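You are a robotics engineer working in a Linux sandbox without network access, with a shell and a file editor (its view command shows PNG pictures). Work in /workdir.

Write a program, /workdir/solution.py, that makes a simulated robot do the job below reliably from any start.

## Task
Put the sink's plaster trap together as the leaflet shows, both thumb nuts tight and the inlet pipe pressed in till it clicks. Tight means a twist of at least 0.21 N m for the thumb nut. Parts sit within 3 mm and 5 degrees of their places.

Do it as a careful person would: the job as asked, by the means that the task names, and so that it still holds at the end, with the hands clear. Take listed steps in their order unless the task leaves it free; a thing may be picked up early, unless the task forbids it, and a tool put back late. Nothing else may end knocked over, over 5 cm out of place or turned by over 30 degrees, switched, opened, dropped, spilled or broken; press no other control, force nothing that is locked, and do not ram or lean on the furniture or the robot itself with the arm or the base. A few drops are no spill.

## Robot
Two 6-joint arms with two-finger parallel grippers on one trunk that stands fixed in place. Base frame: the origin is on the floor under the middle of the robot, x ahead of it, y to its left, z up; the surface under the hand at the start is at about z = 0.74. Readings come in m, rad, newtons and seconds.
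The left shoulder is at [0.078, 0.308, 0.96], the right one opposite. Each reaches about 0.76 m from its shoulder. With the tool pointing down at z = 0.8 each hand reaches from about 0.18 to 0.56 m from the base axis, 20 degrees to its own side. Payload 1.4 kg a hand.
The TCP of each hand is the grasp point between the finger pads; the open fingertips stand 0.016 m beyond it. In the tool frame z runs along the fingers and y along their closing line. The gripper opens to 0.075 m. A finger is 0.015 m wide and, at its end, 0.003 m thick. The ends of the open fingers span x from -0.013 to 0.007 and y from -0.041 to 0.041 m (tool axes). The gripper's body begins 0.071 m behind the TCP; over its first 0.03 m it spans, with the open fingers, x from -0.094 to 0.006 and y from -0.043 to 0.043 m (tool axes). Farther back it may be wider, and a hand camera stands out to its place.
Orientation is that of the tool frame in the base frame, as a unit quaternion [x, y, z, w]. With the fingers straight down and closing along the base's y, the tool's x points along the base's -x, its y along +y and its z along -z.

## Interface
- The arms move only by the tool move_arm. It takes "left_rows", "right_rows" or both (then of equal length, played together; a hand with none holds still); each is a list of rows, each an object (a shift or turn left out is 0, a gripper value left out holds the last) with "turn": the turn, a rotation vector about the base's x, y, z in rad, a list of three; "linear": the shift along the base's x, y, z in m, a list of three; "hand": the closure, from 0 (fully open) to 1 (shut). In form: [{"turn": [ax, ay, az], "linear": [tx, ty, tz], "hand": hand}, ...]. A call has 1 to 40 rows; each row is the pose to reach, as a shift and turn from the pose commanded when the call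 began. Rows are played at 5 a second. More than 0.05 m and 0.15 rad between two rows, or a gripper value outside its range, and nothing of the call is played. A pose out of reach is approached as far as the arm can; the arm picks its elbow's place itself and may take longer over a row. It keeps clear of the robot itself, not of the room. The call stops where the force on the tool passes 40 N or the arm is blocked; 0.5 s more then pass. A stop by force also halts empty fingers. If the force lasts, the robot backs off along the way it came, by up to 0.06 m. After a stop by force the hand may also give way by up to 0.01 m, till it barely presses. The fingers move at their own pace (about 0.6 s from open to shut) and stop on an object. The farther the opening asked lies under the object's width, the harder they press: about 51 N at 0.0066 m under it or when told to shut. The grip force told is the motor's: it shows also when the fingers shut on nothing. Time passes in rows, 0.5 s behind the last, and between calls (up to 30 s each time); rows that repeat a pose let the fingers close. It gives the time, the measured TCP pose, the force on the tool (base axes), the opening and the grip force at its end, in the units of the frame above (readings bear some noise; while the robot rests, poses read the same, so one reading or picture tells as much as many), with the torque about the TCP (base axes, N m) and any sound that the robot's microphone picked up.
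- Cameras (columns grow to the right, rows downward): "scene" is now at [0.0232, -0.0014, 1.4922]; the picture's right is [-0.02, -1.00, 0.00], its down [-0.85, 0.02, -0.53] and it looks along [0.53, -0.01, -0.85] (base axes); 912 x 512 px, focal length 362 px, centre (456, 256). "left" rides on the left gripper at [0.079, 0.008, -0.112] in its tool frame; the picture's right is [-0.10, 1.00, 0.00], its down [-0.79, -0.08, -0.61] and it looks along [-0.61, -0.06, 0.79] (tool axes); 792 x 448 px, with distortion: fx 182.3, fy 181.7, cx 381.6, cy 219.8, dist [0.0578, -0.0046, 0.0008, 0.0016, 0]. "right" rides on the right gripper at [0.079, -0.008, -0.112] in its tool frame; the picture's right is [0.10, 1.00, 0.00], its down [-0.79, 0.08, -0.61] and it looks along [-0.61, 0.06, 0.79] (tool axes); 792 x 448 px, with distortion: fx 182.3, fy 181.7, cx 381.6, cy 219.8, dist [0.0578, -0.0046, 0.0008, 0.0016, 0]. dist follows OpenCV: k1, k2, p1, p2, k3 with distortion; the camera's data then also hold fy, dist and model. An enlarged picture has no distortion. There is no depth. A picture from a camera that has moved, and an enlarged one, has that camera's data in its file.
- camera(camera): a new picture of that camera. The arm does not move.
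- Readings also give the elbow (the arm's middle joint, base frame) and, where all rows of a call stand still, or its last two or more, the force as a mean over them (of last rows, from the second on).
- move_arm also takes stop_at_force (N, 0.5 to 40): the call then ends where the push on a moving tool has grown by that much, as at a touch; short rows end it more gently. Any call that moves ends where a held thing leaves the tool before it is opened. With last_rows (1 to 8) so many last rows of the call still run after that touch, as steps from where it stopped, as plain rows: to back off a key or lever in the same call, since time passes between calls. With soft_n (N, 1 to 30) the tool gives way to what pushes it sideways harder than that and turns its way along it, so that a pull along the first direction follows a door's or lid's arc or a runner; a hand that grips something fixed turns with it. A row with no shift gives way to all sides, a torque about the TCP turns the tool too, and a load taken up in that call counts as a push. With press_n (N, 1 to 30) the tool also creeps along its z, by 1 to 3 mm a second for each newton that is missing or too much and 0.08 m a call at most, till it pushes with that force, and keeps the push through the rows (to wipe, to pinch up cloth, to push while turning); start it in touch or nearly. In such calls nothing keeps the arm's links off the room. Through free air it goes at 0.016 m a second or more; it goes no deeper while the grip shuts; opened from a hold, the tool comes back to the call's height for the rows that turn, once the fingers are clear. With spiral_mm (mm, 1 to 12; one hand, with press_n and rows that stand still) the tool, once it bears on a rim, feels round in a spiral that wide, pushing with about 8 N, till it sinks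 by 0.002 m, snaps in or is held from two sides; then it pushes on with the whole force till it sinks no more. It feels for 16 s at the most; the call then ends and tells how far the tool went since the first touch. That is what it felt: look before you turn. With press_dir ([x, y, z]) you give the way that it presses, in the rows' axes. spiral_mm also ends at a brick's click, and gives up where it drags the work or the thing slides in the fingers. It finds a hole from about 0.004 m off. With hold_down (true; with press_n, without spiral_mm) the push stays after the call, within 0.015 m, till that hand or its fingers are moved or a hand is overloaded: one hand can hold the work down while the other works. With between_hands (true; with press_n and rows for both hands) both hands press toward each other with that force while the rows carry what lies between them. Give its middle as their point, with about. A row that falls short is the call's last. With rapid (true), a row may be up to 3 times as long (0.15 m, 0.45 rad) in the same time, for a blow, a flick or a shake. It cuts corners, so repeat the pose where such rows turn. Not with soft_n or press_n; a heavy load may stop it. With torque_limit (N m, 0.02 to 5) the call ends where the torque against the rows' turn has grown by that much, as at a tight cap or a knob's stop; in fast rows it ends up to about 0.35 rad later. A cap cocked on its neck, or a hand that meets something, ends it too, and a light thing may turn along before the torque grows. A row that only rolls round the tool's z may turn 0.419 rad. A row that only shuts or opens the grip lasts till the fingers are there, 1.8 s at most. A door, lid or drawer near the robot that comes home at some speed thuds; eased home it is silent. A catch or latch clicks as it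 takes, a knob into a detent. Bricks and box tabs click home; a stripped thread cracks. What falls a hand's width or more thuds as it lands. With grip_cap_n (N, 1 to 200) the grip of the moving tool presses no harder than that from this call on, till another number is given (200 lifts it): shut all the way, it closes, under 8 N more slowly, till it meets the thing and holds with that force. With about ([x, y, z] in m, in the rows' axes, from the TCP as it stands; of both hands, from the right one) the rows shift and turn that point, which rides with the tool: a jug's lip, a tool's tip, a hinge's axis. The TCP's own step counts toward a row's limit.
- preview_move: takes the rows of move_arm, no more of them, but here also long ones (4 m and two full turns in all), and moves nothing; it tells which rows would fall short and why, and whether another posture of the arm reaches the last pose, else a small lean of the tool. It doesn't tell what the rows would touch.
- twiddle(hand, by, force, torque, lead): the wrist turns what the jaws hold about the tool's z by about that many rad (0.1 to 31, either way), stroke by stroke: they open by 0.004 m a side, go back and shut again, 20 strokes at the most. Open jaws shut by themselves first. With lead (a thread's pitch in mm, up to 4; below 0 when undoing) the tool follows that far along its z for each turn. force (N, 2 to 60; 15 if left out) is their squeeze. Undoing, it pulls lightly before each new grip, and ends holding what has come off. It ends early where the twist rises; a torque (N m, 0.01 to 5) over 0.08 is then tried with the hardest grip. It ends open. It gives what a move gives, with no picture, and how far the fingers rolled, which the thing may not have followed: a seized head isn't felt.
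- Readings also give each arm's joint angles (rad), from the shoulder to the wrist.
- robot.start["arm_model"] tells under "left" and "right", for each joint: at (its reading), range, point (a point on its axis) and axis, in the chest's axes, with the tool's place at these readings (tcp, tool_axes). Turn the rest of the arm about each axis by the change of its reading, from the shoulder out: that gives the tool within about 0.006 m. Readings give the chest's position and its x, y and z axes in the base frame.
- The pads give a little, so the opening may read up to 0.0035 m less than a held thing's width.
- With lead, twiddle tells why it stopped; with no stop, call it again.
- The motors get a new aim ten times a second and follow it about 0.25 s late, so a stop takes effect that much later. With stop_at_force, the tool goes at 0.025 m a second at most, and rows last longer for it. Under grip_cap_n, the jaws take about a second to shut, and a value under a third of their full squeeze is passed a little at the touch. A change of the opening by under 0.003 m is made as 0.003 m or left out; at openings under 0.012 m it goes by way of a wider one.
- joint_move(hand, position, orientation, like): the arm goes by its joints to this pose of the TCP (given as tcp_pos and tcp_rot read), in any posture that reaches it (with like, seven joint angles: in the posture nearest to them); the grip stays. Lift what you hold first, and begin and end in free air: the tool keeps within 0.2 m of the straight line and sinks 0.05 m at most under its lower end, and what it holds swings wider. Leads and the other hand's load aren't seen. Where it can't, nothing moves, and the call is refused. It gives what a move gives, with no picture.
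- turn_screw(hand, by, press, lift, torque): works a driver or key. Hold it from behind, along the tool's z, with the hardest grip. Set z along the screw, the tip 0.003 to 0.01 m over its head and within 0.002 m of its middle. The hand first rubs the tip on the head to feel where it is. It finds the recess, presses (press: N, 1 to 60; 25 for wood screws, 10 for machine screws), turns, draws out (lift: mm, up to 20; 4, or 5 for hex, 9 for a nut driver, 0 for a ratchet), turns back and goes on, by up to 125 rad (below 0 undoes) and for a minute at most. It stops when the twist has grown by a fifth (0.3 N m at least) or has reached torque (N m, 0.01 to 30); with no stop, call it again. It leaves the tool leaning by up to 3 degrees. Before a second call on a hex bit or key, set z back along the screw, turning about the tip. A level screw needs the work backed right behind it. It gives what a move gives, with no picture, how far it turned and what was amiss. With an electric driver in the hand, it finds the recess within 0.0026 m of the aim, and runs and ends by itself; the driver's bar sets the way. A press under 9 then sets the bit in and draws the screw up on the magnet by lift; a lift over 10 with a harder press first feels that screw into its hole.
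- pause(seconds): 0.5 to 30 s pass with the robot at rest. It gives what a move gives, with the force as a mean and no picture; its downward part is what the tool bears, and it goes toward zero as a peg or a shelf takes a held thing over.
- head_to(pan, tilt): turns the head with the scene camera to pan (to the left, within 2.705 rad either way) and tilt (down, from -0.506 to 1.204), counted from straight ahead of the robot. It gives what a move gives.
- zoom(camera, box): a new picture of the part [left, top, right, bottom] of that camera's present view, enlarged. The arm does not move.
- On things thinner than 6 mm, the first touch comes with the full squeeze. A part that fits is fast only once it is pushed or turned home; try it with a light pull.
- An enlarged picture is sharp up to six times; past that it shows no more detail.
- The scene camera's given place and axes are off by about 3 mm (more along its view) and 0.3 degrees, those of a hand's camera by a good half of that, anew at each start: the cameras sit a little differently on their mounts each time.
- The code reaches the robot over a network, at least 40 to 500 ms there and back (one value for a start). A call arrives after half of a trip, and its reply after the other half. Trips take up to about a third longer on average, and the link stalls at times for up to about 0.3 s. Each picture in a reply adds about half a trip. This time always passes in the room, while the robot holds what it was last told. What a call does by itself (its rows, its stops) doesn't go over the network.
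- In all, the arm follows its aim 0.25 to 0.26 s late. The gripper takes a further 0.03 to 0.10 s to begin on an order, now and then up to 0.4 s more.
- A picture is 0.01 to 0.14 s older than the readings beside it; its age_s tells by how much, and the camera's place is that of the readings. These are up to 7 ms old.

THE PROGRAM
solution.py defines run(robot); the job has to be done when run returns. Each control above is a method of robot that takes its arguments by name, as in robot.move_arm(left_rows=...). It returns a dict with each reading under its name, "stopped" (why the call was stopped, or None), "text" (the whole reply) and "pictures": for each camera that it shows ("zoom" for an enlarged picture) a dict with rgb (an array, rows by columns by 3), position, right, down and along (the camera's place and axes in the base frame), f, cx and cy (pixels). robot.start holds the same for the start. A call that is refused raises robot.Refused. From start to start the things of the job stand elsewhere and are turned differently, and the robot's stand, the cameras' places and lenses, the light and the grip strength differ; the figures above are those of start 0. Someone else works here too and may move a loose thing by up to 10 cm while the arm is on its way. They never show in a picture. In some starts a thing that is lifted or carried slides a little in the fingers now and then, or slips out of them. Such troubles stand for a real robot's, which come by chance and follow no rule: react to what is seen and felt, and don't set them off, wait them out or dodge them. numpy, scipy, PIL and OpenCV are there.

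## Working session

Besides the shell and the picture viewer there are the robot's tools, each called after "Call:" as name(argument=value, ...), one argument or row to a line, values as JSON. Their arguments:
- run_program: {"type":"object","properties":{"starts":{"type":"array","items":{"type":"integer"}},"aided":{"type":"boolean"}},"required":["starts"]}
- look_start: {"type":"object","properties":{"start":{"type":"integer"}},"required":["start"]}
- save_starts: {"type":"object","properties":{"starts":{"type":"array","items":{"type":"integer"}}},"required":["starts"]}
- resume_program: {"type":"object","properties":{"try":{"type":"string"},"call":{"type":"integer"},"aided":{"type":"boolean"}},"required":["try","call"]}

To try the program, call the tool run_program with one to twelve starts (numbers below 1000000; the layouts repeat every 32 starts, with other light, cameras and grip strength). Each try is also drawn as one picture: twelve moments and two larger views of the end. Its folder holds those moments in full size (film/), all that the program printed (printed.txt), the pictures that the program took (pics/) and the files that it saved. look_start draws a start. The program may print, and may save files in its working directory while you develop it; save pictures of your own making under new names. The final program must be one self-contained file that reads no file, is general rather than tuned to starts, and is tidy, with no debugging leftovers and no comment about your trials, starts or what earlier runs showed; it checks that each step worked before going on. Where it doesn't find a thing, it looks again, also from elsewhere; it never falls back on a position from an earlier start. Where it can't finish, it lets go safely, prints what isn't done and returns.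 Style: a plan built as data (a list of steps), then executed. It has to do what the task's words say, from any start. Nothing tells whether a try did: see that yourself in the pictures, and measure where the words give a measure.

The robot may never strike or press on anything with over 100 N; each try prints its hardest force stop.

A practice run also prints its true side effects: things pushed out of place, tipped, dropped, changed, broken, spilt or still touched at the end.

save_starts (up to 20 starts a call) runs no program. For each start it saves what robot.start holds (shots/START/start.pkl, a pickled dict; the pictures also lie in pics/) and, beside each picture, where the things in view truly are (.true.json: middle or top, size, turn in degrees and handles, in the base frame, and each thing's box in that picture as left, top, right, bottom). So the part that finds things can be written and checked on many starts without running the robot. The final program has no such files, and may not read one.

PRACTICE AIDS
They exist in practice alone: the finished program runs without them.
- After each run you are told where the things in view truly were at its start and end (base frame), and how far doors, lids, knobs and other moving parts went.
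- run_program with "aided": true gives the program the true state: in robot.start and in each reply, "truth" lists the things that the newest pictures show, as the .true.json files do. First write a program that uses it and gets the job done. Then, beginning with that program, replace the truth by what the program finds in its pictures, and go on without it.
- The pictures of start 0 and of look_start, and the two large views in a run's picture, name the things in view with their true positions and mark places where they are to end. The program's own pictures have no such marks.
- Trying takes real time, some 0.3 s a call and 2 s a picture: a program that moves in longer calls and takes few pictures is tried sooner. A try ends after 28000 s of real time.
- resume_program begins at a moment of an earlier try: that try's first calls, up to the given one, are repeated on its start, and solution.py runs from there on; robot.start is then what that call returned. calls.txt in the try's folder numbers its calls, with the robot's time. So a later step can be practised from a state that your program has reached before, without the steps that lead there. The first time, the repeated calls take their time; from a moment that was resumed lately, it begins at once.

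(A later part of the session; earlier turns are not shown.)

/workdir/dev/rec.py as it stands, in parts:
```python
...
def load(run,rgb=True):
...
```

View /workdir/runs/055_start378/film.png

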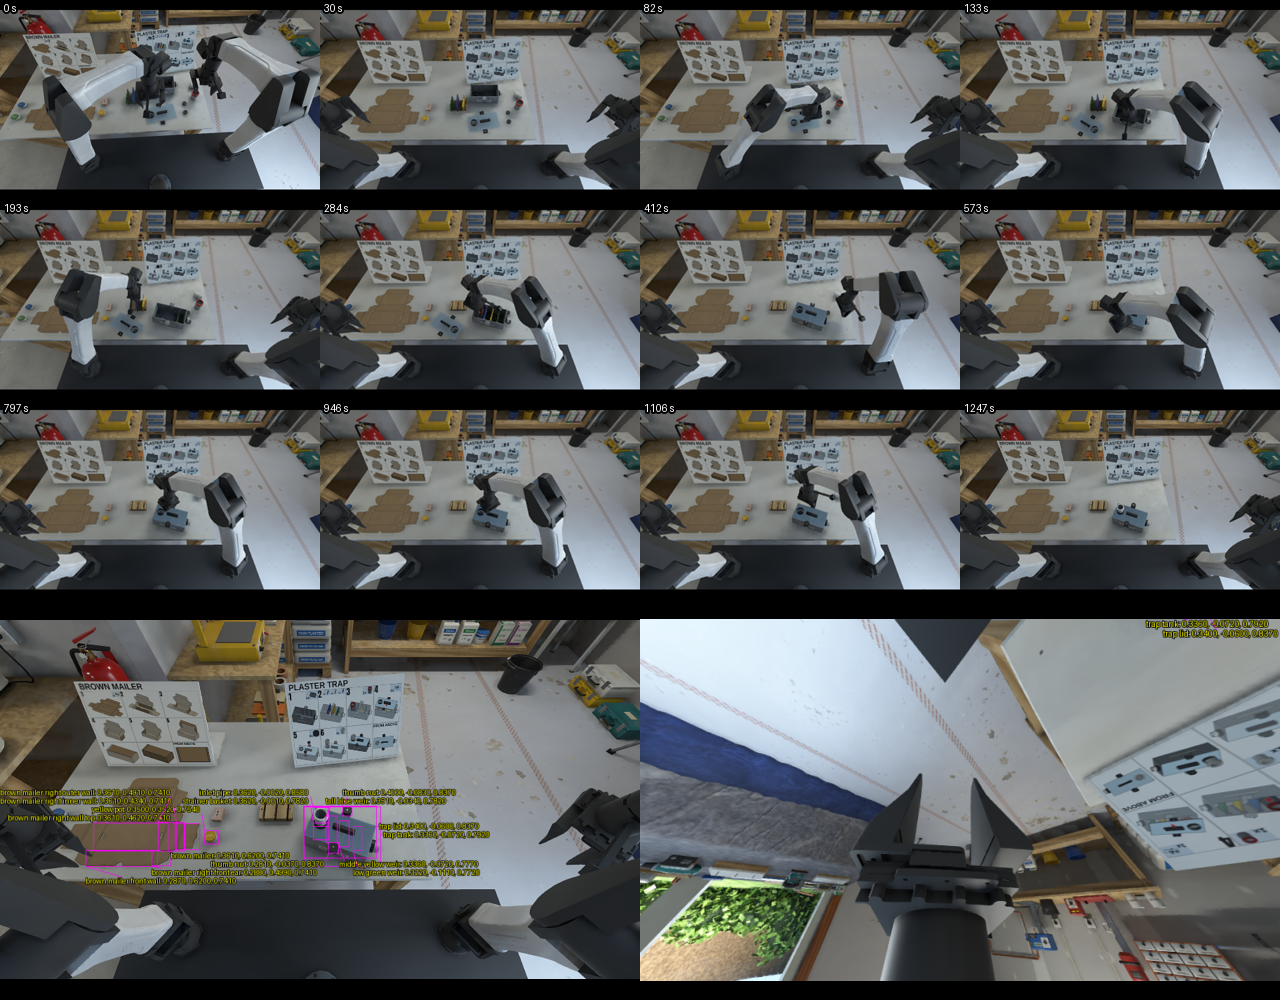

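Call:
run_program(
  starts=[386,390,395,418,422,427],
)

```text
start 386: the program ran to its end; ended at 1343 s after 743 calls; force stops 0; side effects: none; picture: runs/056_start386/film.png
truly, at the start (base frame, m): trap tank middle [0.481, -0.065, 0.792], turned -180.0 degrees; tall blue weir middle [0.7, 0.0, 0.784], turned 180.0 degrees; middle yellow weir middle [0.66, 0.0, 0.779], turned 180.0 degrees; low green weir middle [0.74, 0.0, 0.774], turned 180.0 degrees; strainer basket middle [0.275, -0.226, 0.778], turned -51.0 degrees; trap lid middle [0.521, 0.138, 0.753], turned 179.0 degrees; thumb nut middle [0.362, 0.168, 0.748], turned -124.0 degrees; thumb nut middle [0.279, 0.062, 0.748], turned 142.0 degrees; inlet pipe middle [0.281, -0.025, 0.759], turned 40.0 degrees; trap leaflet middle [0.549, -0.281, 0.873], turned 176.0 degrees
truly, at the end (base frame, m): trap tank middle [0.397, -0.087, 0.792], turned -160.0 degrees; tall blue weir middle [0.436, -0.072, 0.782], turned -160.0 degrees; middle yellow weir middle [0.398, -0.087, 0.777], turned -160.0 degrees; low green weir middle [0.359, -0.101, 0.772], turned -160.0 degrees; strainer basket middle [0.468, -0.061, 0.782], turned 31.0 degrees; trap lid middle [0.409, -0.082, 0.837], turned -160.0 degrees; thumb nut middle [0.431, -0.143, 0.837], turned -111.0 degrees; thumb nut middle [0.388, -0.022, 0.837], turned 174.0 degrees; inlet pipe middle [0.467, -0.061, 0.858], turned 124.0 degrees
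truly, parts that move: brown mailer right inner wall turns from 90 (shut) to 0 (open) degrees: 0 at the start, 0 to 0 on the way, 0 at the end; brown mailer right outer wall turns from 90 (shut) to 0 (open) degrees: -0 at the start, -0 to -0 on the way, -0 at the end; brown mailer right back ear turns from 90 (shut) to 0 (open) degrees: 0 at the start, 0 to 0 on the way, 0 at the end; brown mailer right front ear turns from 90 (shut) to 0 (open) degrees: -0 at the start, -0 to -0 on the way, -0 at the end; brown mailer right lid wing turns from 90 (shut) to 0 (open) degrees: 0 at the start, 0 to 0 on the way, 0 at the end; brown mailer right wall top turns from 90 (shut) to 0 (open) degrees: 0 at the start, 0 to 0 on the way, 0 at the end
Done: slide the yellow weir into its slots.
Done: slide the blue weir into its slots.
Done: slide the green weir into its slots.
Done: stand the basket in its ring.
Done: put the lid on.
Done: run the first nut down.
Done: run the second nut down and tighten it.
Done: tighten the first nut.
Trying again: the pipe does not go in.
Done: press the inlet pipe in.
The trap is put together.

start 390: the program ran to its end; ended at 1445 s after 765 calls; force stops 0; side effects: none; picture: runs/056_start390/film.png
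truly, at the start (base frame, m): trap tank middle [0.494, -0.082, 0.792], turned 180.0 degrees; tall blue weir middle [0.7, 0.0, 0.784], turned 180.0 degrees; middle yellow weir middle [0.66, 0.0, 0.779], turned 180.0 degrees; low green weir middle [0.74, 0.0, 0.774], turned 180.0 degrees; strainer basket middle [0.315, -0.09, 0.778], turned 122.0 degrees; trap lid middle [0.517, 0.121, 0.753], turned 173.0 degrees; thumb nut middle [0.371, 0.137, 0.748], turned 17.0 degrees; thumb nut middle [0.239, 0.135, 0.748], turned -99.0 degrees; inlet pipe middle [0.293, 0.078, 0.759], turned 94.0 degrees; trap leaflet middle [0.579, -0.307, 0.873], turned 179.0 degrees
truly, at the end (base frame, m): trap tank middle [0.342, -0.063, 0.792], turned 171.0 degrees; tall blue weir middle [0.383, -0.07, 0.782], turned 171.0 degrees; middle yellow weir middle [0.342, -0.064, 0.777], turned 171.0 degrees; low green weir middle [0.302, -0.057, 0.772], turned 171.0 degrees; strainer basket middle [0.417, -0.075, 0.782], turned 84.0 degrees; trap lid middle [0.356, -0.064, 0.837], turned 171.0 degrees; thumb nut middle [0.365, -0.002, 0.837], turned 44.0 degrees; thumb nut middle [0.345, -0.129, 0.837], turned -93.0 degrees; inlet pipe middle [0.417, -0.075, 0.858], turned -43.0 degrees
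truly, parts that move: brown mailer right inner wall turns from 90 (shut) to 0 (open) degrees: 0 at the start, 0 to 0 on the way, 0 at the end; brown mailer right wall top turns from 90 (shut) to 0 (open) degrees: 0 at the start, 0 to 0 on the way, 0 at the end; brown mailer right outer wall turns from 90 (shut) to 0 (open) degrees: -0 at the start, -0 to -0 on the way, -0 at the end; brown mailer right back ear turns from 90 (shut) to 0 (open) degrees: 0 at the start, 0 to 0 on the way, 0 at the end; brown mailer right front ear turns from 90 (shut) to 0 (open) degrees: -0 at the start, -0 to -0 on the way, -0 at the end; brown mailer right lid wing turns from 90 (shut) to 0 (open) degrees: 0 at the start, 0 to 0 on the way, 0 at the end
Done: slide the yellow weir into its slots.
Done: slide the blue weir into its slots.
Trying again: the left arm does not reach the place.
Done: slide the green weir into its slots.
Done: stand the basket in its ring.
Done: put the lid on.
Done: run the first nut down.
Done: run the second nut down and tighten it.
Trying again: the first nut is not where it was.
Done: tighten the first nut.
Done: press the inlet pipe in.
The trap is put together.

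start 395: the program ran to its end; ended at 1529 s after 790 calls; force stops 0; side effects: none; picture: runs/056_start395/film.png
truly, at the start (base frame, m): trap tank middle [0.463, -0.069, 0.792], turned -175.0 degrees; tall blue weir middle [0.7, 0.0, 0.784], turned 180.0 degrees; middle yellow weir middle [0.66, 0.0, 0.779], turned 180.0 degrees; low green weir middle [0.74, 0.0, 0.774], turned 180.0 degrees; strainer basket middle [0.343, 0.077, 0.778], turned 94.0 degrees; trap lid middle [0.727, 0.158, 0.753], turned -179.0 degrees; thumb nut middle [0.306, 0.166, 0.748], turned 8.0 degrees; thumb nut middle [0.307, -0.013, 0.748], turned -90.0 degrees; inlet pipe middle [0.444, 0.086, 0.759], turned -105.0 degrees; trap leaflet middle [0.521, -0.313, 0.873], turned -179.0 degrees
truly, at the end (base frame, m): trap tank middle [0.354, -0.056, 0.792], turned 174.0 degrees; tall blue weir middle [0.396, -0.061, 0.782], turned -6.0 degrees; middle yellow weir middle [0.354, -0.057, 0.777], turned 174.0 degrees; low green weir middle [0.314, -0.052, 0.772], turned 174.0 degrees; strainer basket middle [0.43, -0.064, 0.782], turned 23.0 degrees; trap lid middle [0.368, -0.057, 0.837], turned 173.0 degrees; thumb nut middle [0.374, 0.006, 0.837], turned 38.0 degrees; thumb nut middle [0.361, -0.121, 0.837], turned 132.0 degrees; inlet pipe middle [0.43, -0.064, 0.858], turned -19.0 degrees; trap leaflet middle [0.521, -0.313, 0.873], turned -179.0 degrees
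truly, parts that move: brown mailer right inner wall turns from 90 (shut) to 0 (open) degrees: 0 at the start, 0 to 0 on the way, 0 at the end; brown mailer right wall top turns from 90 (shut) to 0 (open) degrees: 0 at the start, 0 to 0 on the way, 0 at the end; brown mailer right outer wall turns from 90 (shut) to 0 (open) degrees: -0 at the start, -0 to -0 on the way, -0 at the end; brown mailer right back ear turns from 90 (shut) to 0 (open) degrees: 0 at the start, 0 to 0 on the way, 0 at the end; brown mailer right front ear turns from 90 (shut) to 0 (open) degrees: -0 at the start, -0 to -0 on the way, -0 at the end; brown mailer right lid wing turns from 90 (shut) to 0 (open) degrees: 0 at the start, 0 to 0 on the way, 0 at the end
Done: slide the yellow weir into its slots.
Trying again: the left arm does not reach the place.
Done: slide the blue weir into its slots.
Trying again: the right arm does not reach the place.
Done: slide the green weir into its slots.
Done: stand the basket in its ring.
Trying again: the left arm finds no free way.
Done: put the lid on.
Done: run the first nut down.
Done: run the second nut down and tighten it.
Done: tighten the first nut.
Done: press the inlet pipe in.
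The trap is put together.

start 418: the program ran to its end; ended at 1577 s after 764 calls; force stops 0; side effects: none; picture: runs/056_start418/film.png
truly, at the start (base frame, m): trap tank middle [0.481, -0.065, 0.792], turned -180.0 degrees; tall blue weir middle [0.7, 0.0, 0.784], turned 180.0 degrees; middle yellow weir middle [0.66, 0.0, 0.779], turned 180.0 degrees; low green weir middle [0.74, 0.0, 0.774], turned 180.0 degrees; strainer basket middle [0.275, -0.226, 0.778], turned -51.0 degrees; trap lid middle [0.521, 0.138, 0.753], turned 179.0 degrees; thumb nut middle [0.362, 0.168, 0.748], turned -124.0 degrees; thumb nut middle [0.279, 0.062, 0.748], turned 142.0 degrees; inlet pipe middle [0.281, -0.025, 0.759], turned 40.0 degrees; trap leaflet middle [0.549, -0.281, 0.873], turned 176.0 degrees
truly, at the end (base frame, m): trap tank middle [0.499, 0.044, 0.792], turned -110.0 degrees; tall blue weir middle [0.513, 0.082, 0.782], turned -110.0 degrees; middle yellow weir middle [0.499, 0.044, 0.777], turned -110.0 degrees; low green weir middle [0.485, 0.005, 0.772], turned -110.0 degrees; strainer basket middle [0.525, 0.115, 0.782], turned 80.0 degrees; trap lid middle [0.503, 0.056, 0.837], turned -110.0 degrees; thumb nut middle [0.563, 0.034, 0.837], turned -148.0 degrees; thumb nut middle [0.443, 0.079, 0.837], turned 121.0 degrees; inlet pipe middle [0.525, 0.114, 0.858], turned -5.0 degrees
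truly, parts that move: brown mailer right inner wall turns from 90 (shut) to 0 (open) degrees: 0 at the start, 0 to 0 on the way, 0 at the end; brown mailer right wall top turns from 90 (shut) to 0 (open) degrees: 0 at the start, 0 to 0 on the way, 0 at the end; brown mailer right outer wall turns from 90 (shut) to 0 (open) degrees: -0 at the start, -0 to -0 on the way, -0 at the end; brown mailer right back ear turns from 90 (shut) to 0 (open) degrees: 0 at the start, 0 to 0 on the way, 0 at the end; brown mailer right front ear turns from 90 (shut) to 0 (open) degrees: -0 at the start, -0 to -0 on the way, -0 at the end; brown mailer right lid wing turns from 90 (shut) to 0 (open) degrees: 0 at the start, 0 to 0 on the way, 0 at the end
Done: slide the yellow weir into its slots.
Done: slide the blue weir into its slots.
Done: slide the green weir into its slots.
Done: stand the basket in its ring.
Done: put the lid on.
Done: run the first nut down.
Done: run the second nut down and tighten it.
Done: tighten the first nut.
Trying again: the fingers do not get round the pipe.
Done: press the inlet pipe in.
The trap is put together.

start 422: the program ran to its end; ended at 1449 s after 747 calls; force stops 0; side effects: none; picture: runs/056_start422/film.png
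truly, at the start (base frame, m): trap tank middle [0.494, -0.082, 0.792], turned 180.0 degrees; tall blue weir middle [0.7, 0.0, 0.784], turned 180.0 degrees; middle yellow weir middle [0.66, 0.0, 0.779], turned 180.0 degrees; low green weir middle [0.74, 0.0, 0.774], turned 180.0 degrees; strainer basket middle [0.315, -0.09, 0.778], turned 122.0 degrees; trap lid middle [0.517, 0.121, 0.753], turned 173.0 degrees; thumb nut middle [0.371, 0.137, 0.748], turned 17.0 degrees; thumb nut middle [0.239, 0.135, 0.748], turned -99.0 degrees; inlet pipe middle [0.293, 0.078, 0.759], turned 94.0 degrees; trap leaflet middle [0.579, -0.307, 0.873], turned 179.0 degrees
truly, at the end (base frame, m): trap tank middle [0.357, -0.08, 0.792], turned 177.0 degrees; tall blue weir middle [0.398, -0.082, 0.782], turned 177.0 degrees; middle yellow weir middle [0.358, -0.08, 0.777], turned 177.0 degrees; low green weir middle [0.317, -0.078, 0.772], turned 177.0 degrees; strainer basket middle [0.433, -0.084, 0.782], turned 71.0 degrees; trap lid middle [0.37, -0.08, 0.837], turned 178.0 degrees; thumb nut middle [0.367, -0.145, 0.837], turned -111.0 degrees; thumb nut middle [0.373, -0.017, 0.837], turned -42.0 degrees; inlet pipe middle [0.432, -0.082, 0.858], turned -125.0 degrees; trap leaflet middle [0.571, -0.366, 0.873], turned -166.0 degrees
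truly, parts that move: brown mailer right inner wall turns from 90 (shut) to 0 (open) degrees: 0 at the start, 0 to 0 on the way, 0 at the end; brown mailer right outer wall turns from 90 (shut) to 0 (open) degrees: -0 at the start, -0 to -0 on the way, -0 at the end; brown mailer right back ear turns from 90 (shut) to 0 (open) degrees: 0 at the start, 0 to 0 on the way, 0 at the end; brown mailer right front ear turns from 90 (shut) to 0 (open) degrees: -0 at the start, -0 to -0 on the way, -0 at the end; brown mailer right lid wing turns from 90 (shut) to 0 (open) degrees: 0 at the start, 0 to 0 on the way, 0 at the end; brown mailer right wall top turns from 90 (shut) to 0 (open) degrees: 0 at the start, 0 to 0 on the way, 0 at the end
Done: slide the yellow weir into its slots.
Done: slide the blue weir into its slots.
Trying again: the left arm does not reach the place.
Done: slide the green weir into its slots.
Done: stand the basket in its ring.
Done: put the lid on.
Done: run the first nut down.
Done: run the second nut down and tighten it.
Done: tighten the first nut.
Done: press the inlet pipe in.
The trap is put together.

start 427: the program ran to its end; ended at 1380 s after 730 calls; force stops 0; side effects: none; picture: runs/056_start427/film.png
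truly, at the start (base frame, m): trap tank middle [0.463, -0.069, 0.792], turned -175.0 degrees; tall blue weir middle [0.7, 0.0, 0.784], turned 180.0 degrees; middle yellow weir middle [0.66, 0.0, 0.779], turned 180.0 degrees; low green weir middle [0.74, 0.0, 0.774], turned 180.0 degrees; strainer basket middle [0.343, 0.077, 0.778], turned 94.0 degrees; trap lid middle [0.727, 0.158, 0.753], turned -179.0 degrees; thumb nut middle [0.306, 0.166, 0.748], turned 8.0 degrees; thumb nut middle [0.307, -0.013, 0.748], turned -90.0 degrees; inlet pipe middle [0.444, 0.086, 0.759], turned -105.0 degrees; trap leaflet middle [0.521, -0.313, 0.873], turned -179.0 degrees
truly, at the end (base frame, m): trap tank middle [0.339, -0.123, 0.792], turned 168.0 degrees; tall blue weir middle [0.38, -0.132, 0.782], turned 168.0 degrees; middle yellow weir middle [0.34, -0.124, 0.777], turned 168.0 degrees; low green weir middle [0.299, -0.115, 0.772], turned 168.0 degrees; strainer basket middle [0.413, -0.139, 0.782], turned 38.0 degrees; trap lid middle [0.352, -0.126, 0.837], turned 168.0 degrees; thumb nut middle [0.339, -0.188, 0.837], turned -77.0 degrees; thumb nut middle [0.365, -0.063, 0.837], turned -82.0 degrees; inlet pipe middle [0.413, -0.14, 0.858], turned -41.0 degrees; trap leaflet middle [0.521, -0.313, 0.873], turned -179.0 degrees
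truly, parts that move: brown mailer right inner wall turns from 90 (shut) to 0 (open) degrees: 0 at the start, 0 to 0 on the way, 0 at the end; brown mailer right outer wall turns from 90 (shut) to 0 (open) degrees: -0 at the start, -0 to -0 on the way, -0 at the end; brown mailer right back ear turns from 90 (shut) to 0 (open) degrees: 0 at the start, 0 to 0 on the way, 0 at the end; brown mailer right front ear turns from 90 (shut) to 0 (open) degrees: -0 at the start, -0 to -0 on the way, -0 at the end; brown mailer right lid wing turns from 90 (shut) to 0 (open) degrees: 0 at the start, 0 to 0 on the way, 0 at the end; brown mailer right wall top turns from 90 (shut) to 0 (open) degrees: 0 at the start, 0 to 0 on the way, 0 at the end
Done: slide the yellow weir into its slots.
Done: slide the blue weir into its slots.
Done: slide the green weir into its slots.
Done: stand the basket in its ring.
Done: put the lid on.
Done: run the first nut down.
Done: run the second nut down and tighten it.
Done: tighten the first nut.
Trying again: the pipe is not where it was.
Done: press the inlet pipe in.
The trap is put together.
```

```bash
cd /workdir/runs/056_start422; python3 - <<'EOF'
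from PIL import Image, ImageDraw
import glob,json
import numpy as np
fs=sorted(glob.glob('pics/*.png'))
sel=[]
for f in fs:
    d=json.load(open(f[:-4]+'.json'))
    if d['position'][2]>1.4 and d['f']<900: sel.append(f)
print(len(sel),[f[5:8] for f in sel])
W,H=365,205
im=Image.new('RGB',(W*5,H*((len(sel)+4)//5)))
for k,f in enumerate(sel):
    a=Image.open(f).convert('RGB').resize((W,H));ImageDraw.Draw(a).text((4,4),f[5:8],fill=(255,255,0));im.paste(a,(k%5*W,k//5*H))
im.save('/workdir/pics/m422.png')
EOF
```

```text
24 ['000', '008', '009', '017', '019', '020', '021', '022', '023', '030', '063', '080', '112', '145', '153', '183', '205', '229', '457', '695', '738', '757', '777', '801']
```

View /workdir/pics/m422.png

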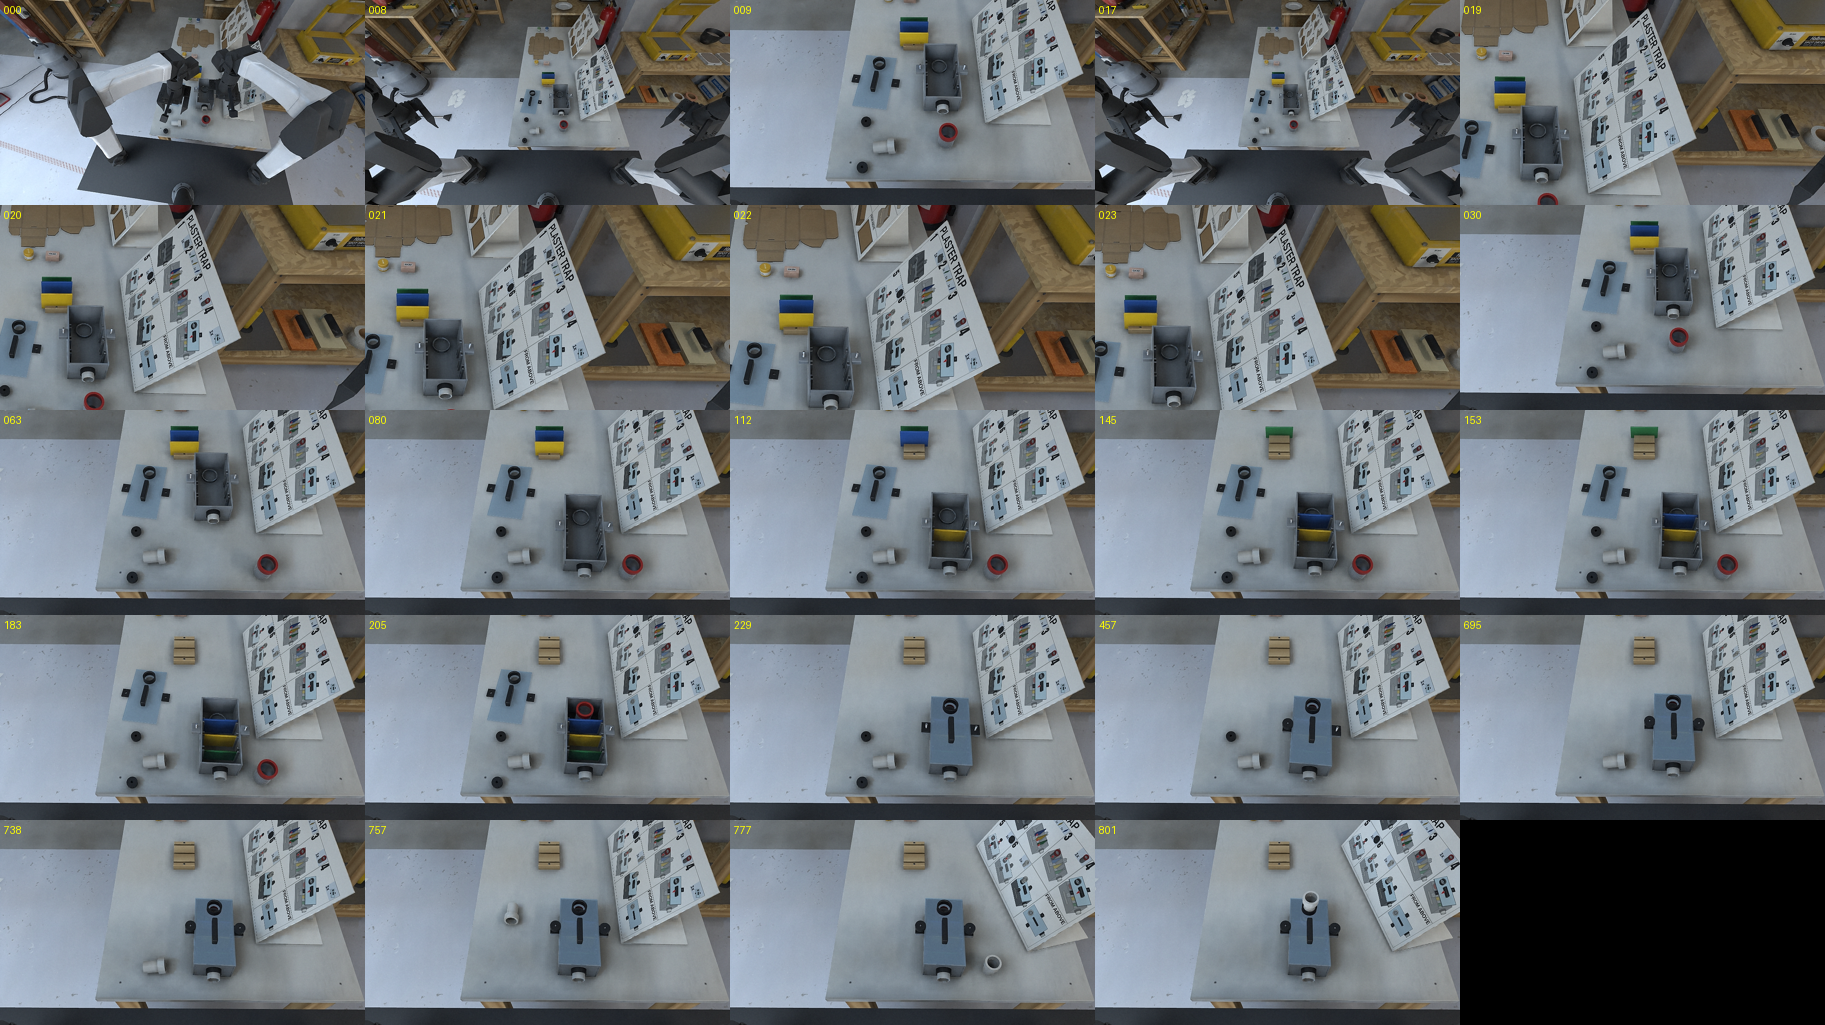

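```bash
cd /workdir/runs/056_start422; ls pics | grep png | tail -22 | tr '\n' ' '; sed -n 700,730p calls.txt | tr '\n' ';'; ls film; python3 - <<'EOF'
from PIL import Image, ImageDraw
import glob,json
import numpy as np
fs=[f for f in sorted(glob.glob('pics/*.png')) if 757<=int(f[5:8])<=790]
W,H=608,342
im=Image.new('RGB',(W*3,H*((len(fs)+2)//3)))
for k,f in enumerate(fs):
    d=json.load(open(f[:-4]+'.json'));print(f,np.round(d['position'],3),np.round(d['along'],2))
    a=Image.open(f).convert('RGB').resize((W,H));ImageDraw.Draw(a).text((4,4),f[5:8],fill=(255,255,0));im.paste(a,(k%3*W,k//3*H))
im.save('/workdir/pics/m422b.png')
EOF
```

```text
719_zoom.png 729_zoom.png 738_zoom.png 740_zoom.png 743_zoom.png 749_zoom.png 751_zoom.png 757_zoom.png 758_zoom.png 760_zoom.png 764_zoom.png 769_zoom.png 772_zoom.png 777_zoom.png 778_zoom.png 781_zoom.png 783_zoom.png 787_zoom.png 789_zoom.png 791_zoom.png 792_zoom.png 801_zoom.png 700 1337.6 s move_arm;701 1338.5 s move_arm;702 1340.8 s move_arm;703 1348.7 s move_arm;704 1348.8 s zoom;705 1349.1 s zoom;706 1362.6 s move_arm;707 1362.8 s zoom;708 1364.3 s move_arm;709 1367.4 s move_arm;710 1371.2 s move_arm;711 1371.3 s zoom;712 1372.7 s move_arm;713 1375.8 s move_arm;714 1377.3 s move_arm;715 1379.4 s move_arm;716 1379.5 s zoom;717 1388.4 s move_arm;718 1391.5 s move_arm;719 1391.6 s zoom;720 1395.0 s move_arm;721 1396.0 s move_arm;722 1398.2 s move_arm;723 1406.3 s move_arm;724 1406.5 s zoom;725 1406.8 s zoom;726 1413.6 s move_arm;727 1413.7 s zoom;728 1415.3 s move_arm;729 1415.4 s zoom;730 1416.8 s move_arm;00_0s.png
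01_34s.png
02_98s.png
03_164s.png
04_237s.png
05_347s.png
06_486s.png
07_669s.png
08_926s.png
09_1084s.png
10_1268s.png
11_1449s.png
pics/757_zoom.png [0.024 0.    1.493] [ 0.54  0.   -0.84]
pics/758_zoom.png [0.024 0.    1.493] [ 0.54  0.   -0.84]
pics/760_zoom.png [0.295 0.103 0.842] [ 0.98  0.06 -0.17]
pics/764_zoom.png [0.299 0.103 0.814] [ 0.98  0.04 -0.17]
pics/769_zoom.png [0.296 0.101 0.848] [ 0.98  0.04 -0.19]
pics/772_zoom.png [ 0.288 -0.224  0.999] [ 0.07  0.05 -1.  ]
pics/777_zoom.png [0.024 0.    1.493] [ 0.54  0.   -0.84]
pics/778_zoom.png [0.024 0.    1.493] [ 0.54  0.   -0.84]
pics/781_zoom.png [ 0.228 -0.281  0.941] [ 0.47  0.57 -0.68]
pics/783_zoom.png [ 0.227 -0.28   0.916] [ 0.47  0.57 -0.67]
pics/787_zoom.png [ 0.227 -0.28   0.955] [ 0.46  0.57 -0.68]
pics/789_zoom.png [ 0.345 -0.136  1.034] [ 0.62  0.39 -0.68]
```

View /workdir/pics/m422b.png

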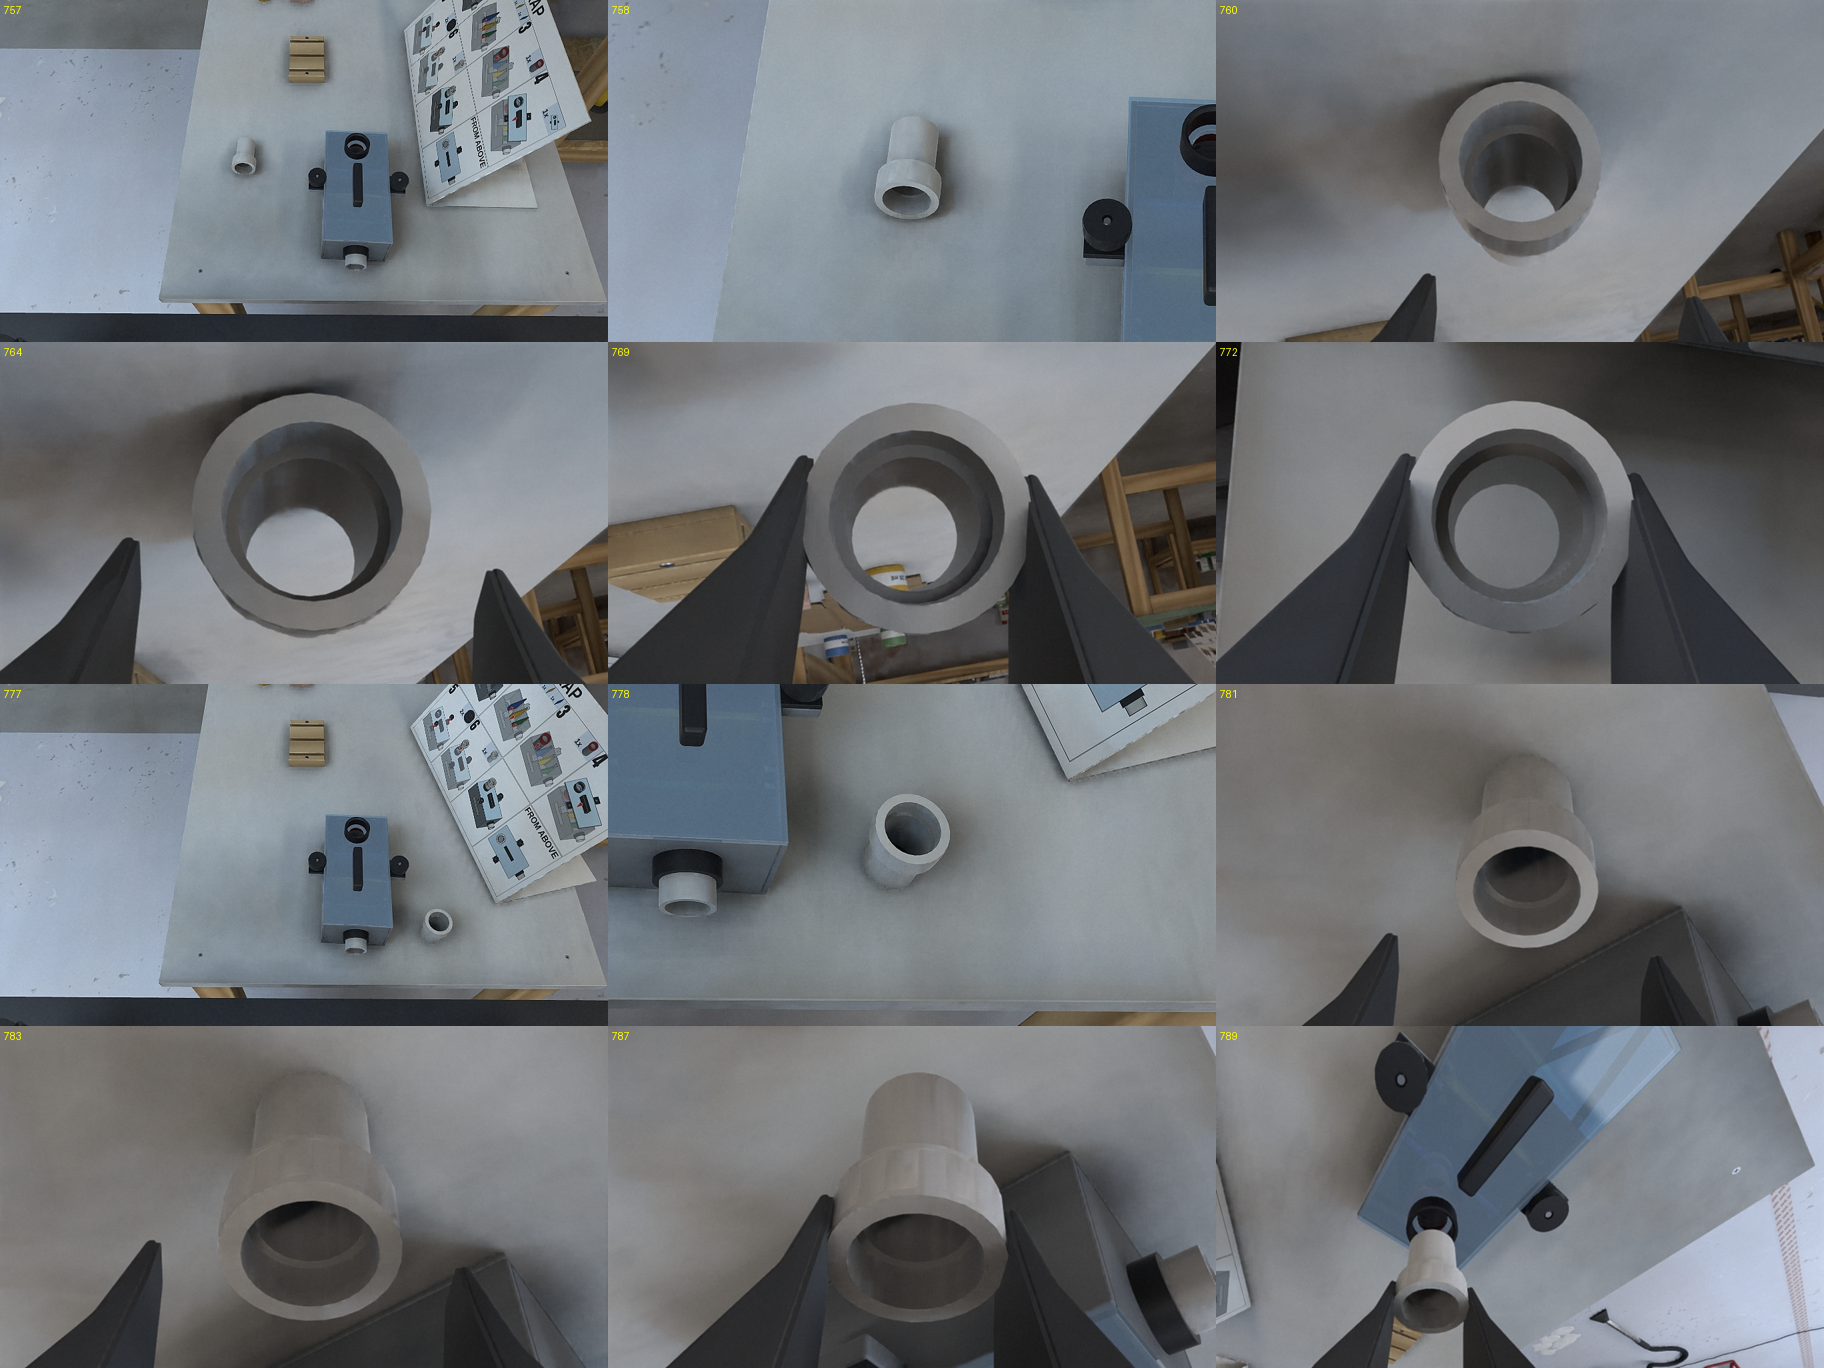

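```bash
cd /workdir && cmp solution.py dev/final_1320.py && echo same; python3 -m py_compile solution.py && echo compiles; wc -l solution.py; grep -nE "open\(|pickle|truth|imwrite|\.save\(" solution.py | head
```

```text
same
compiles
2287 solution.py
```

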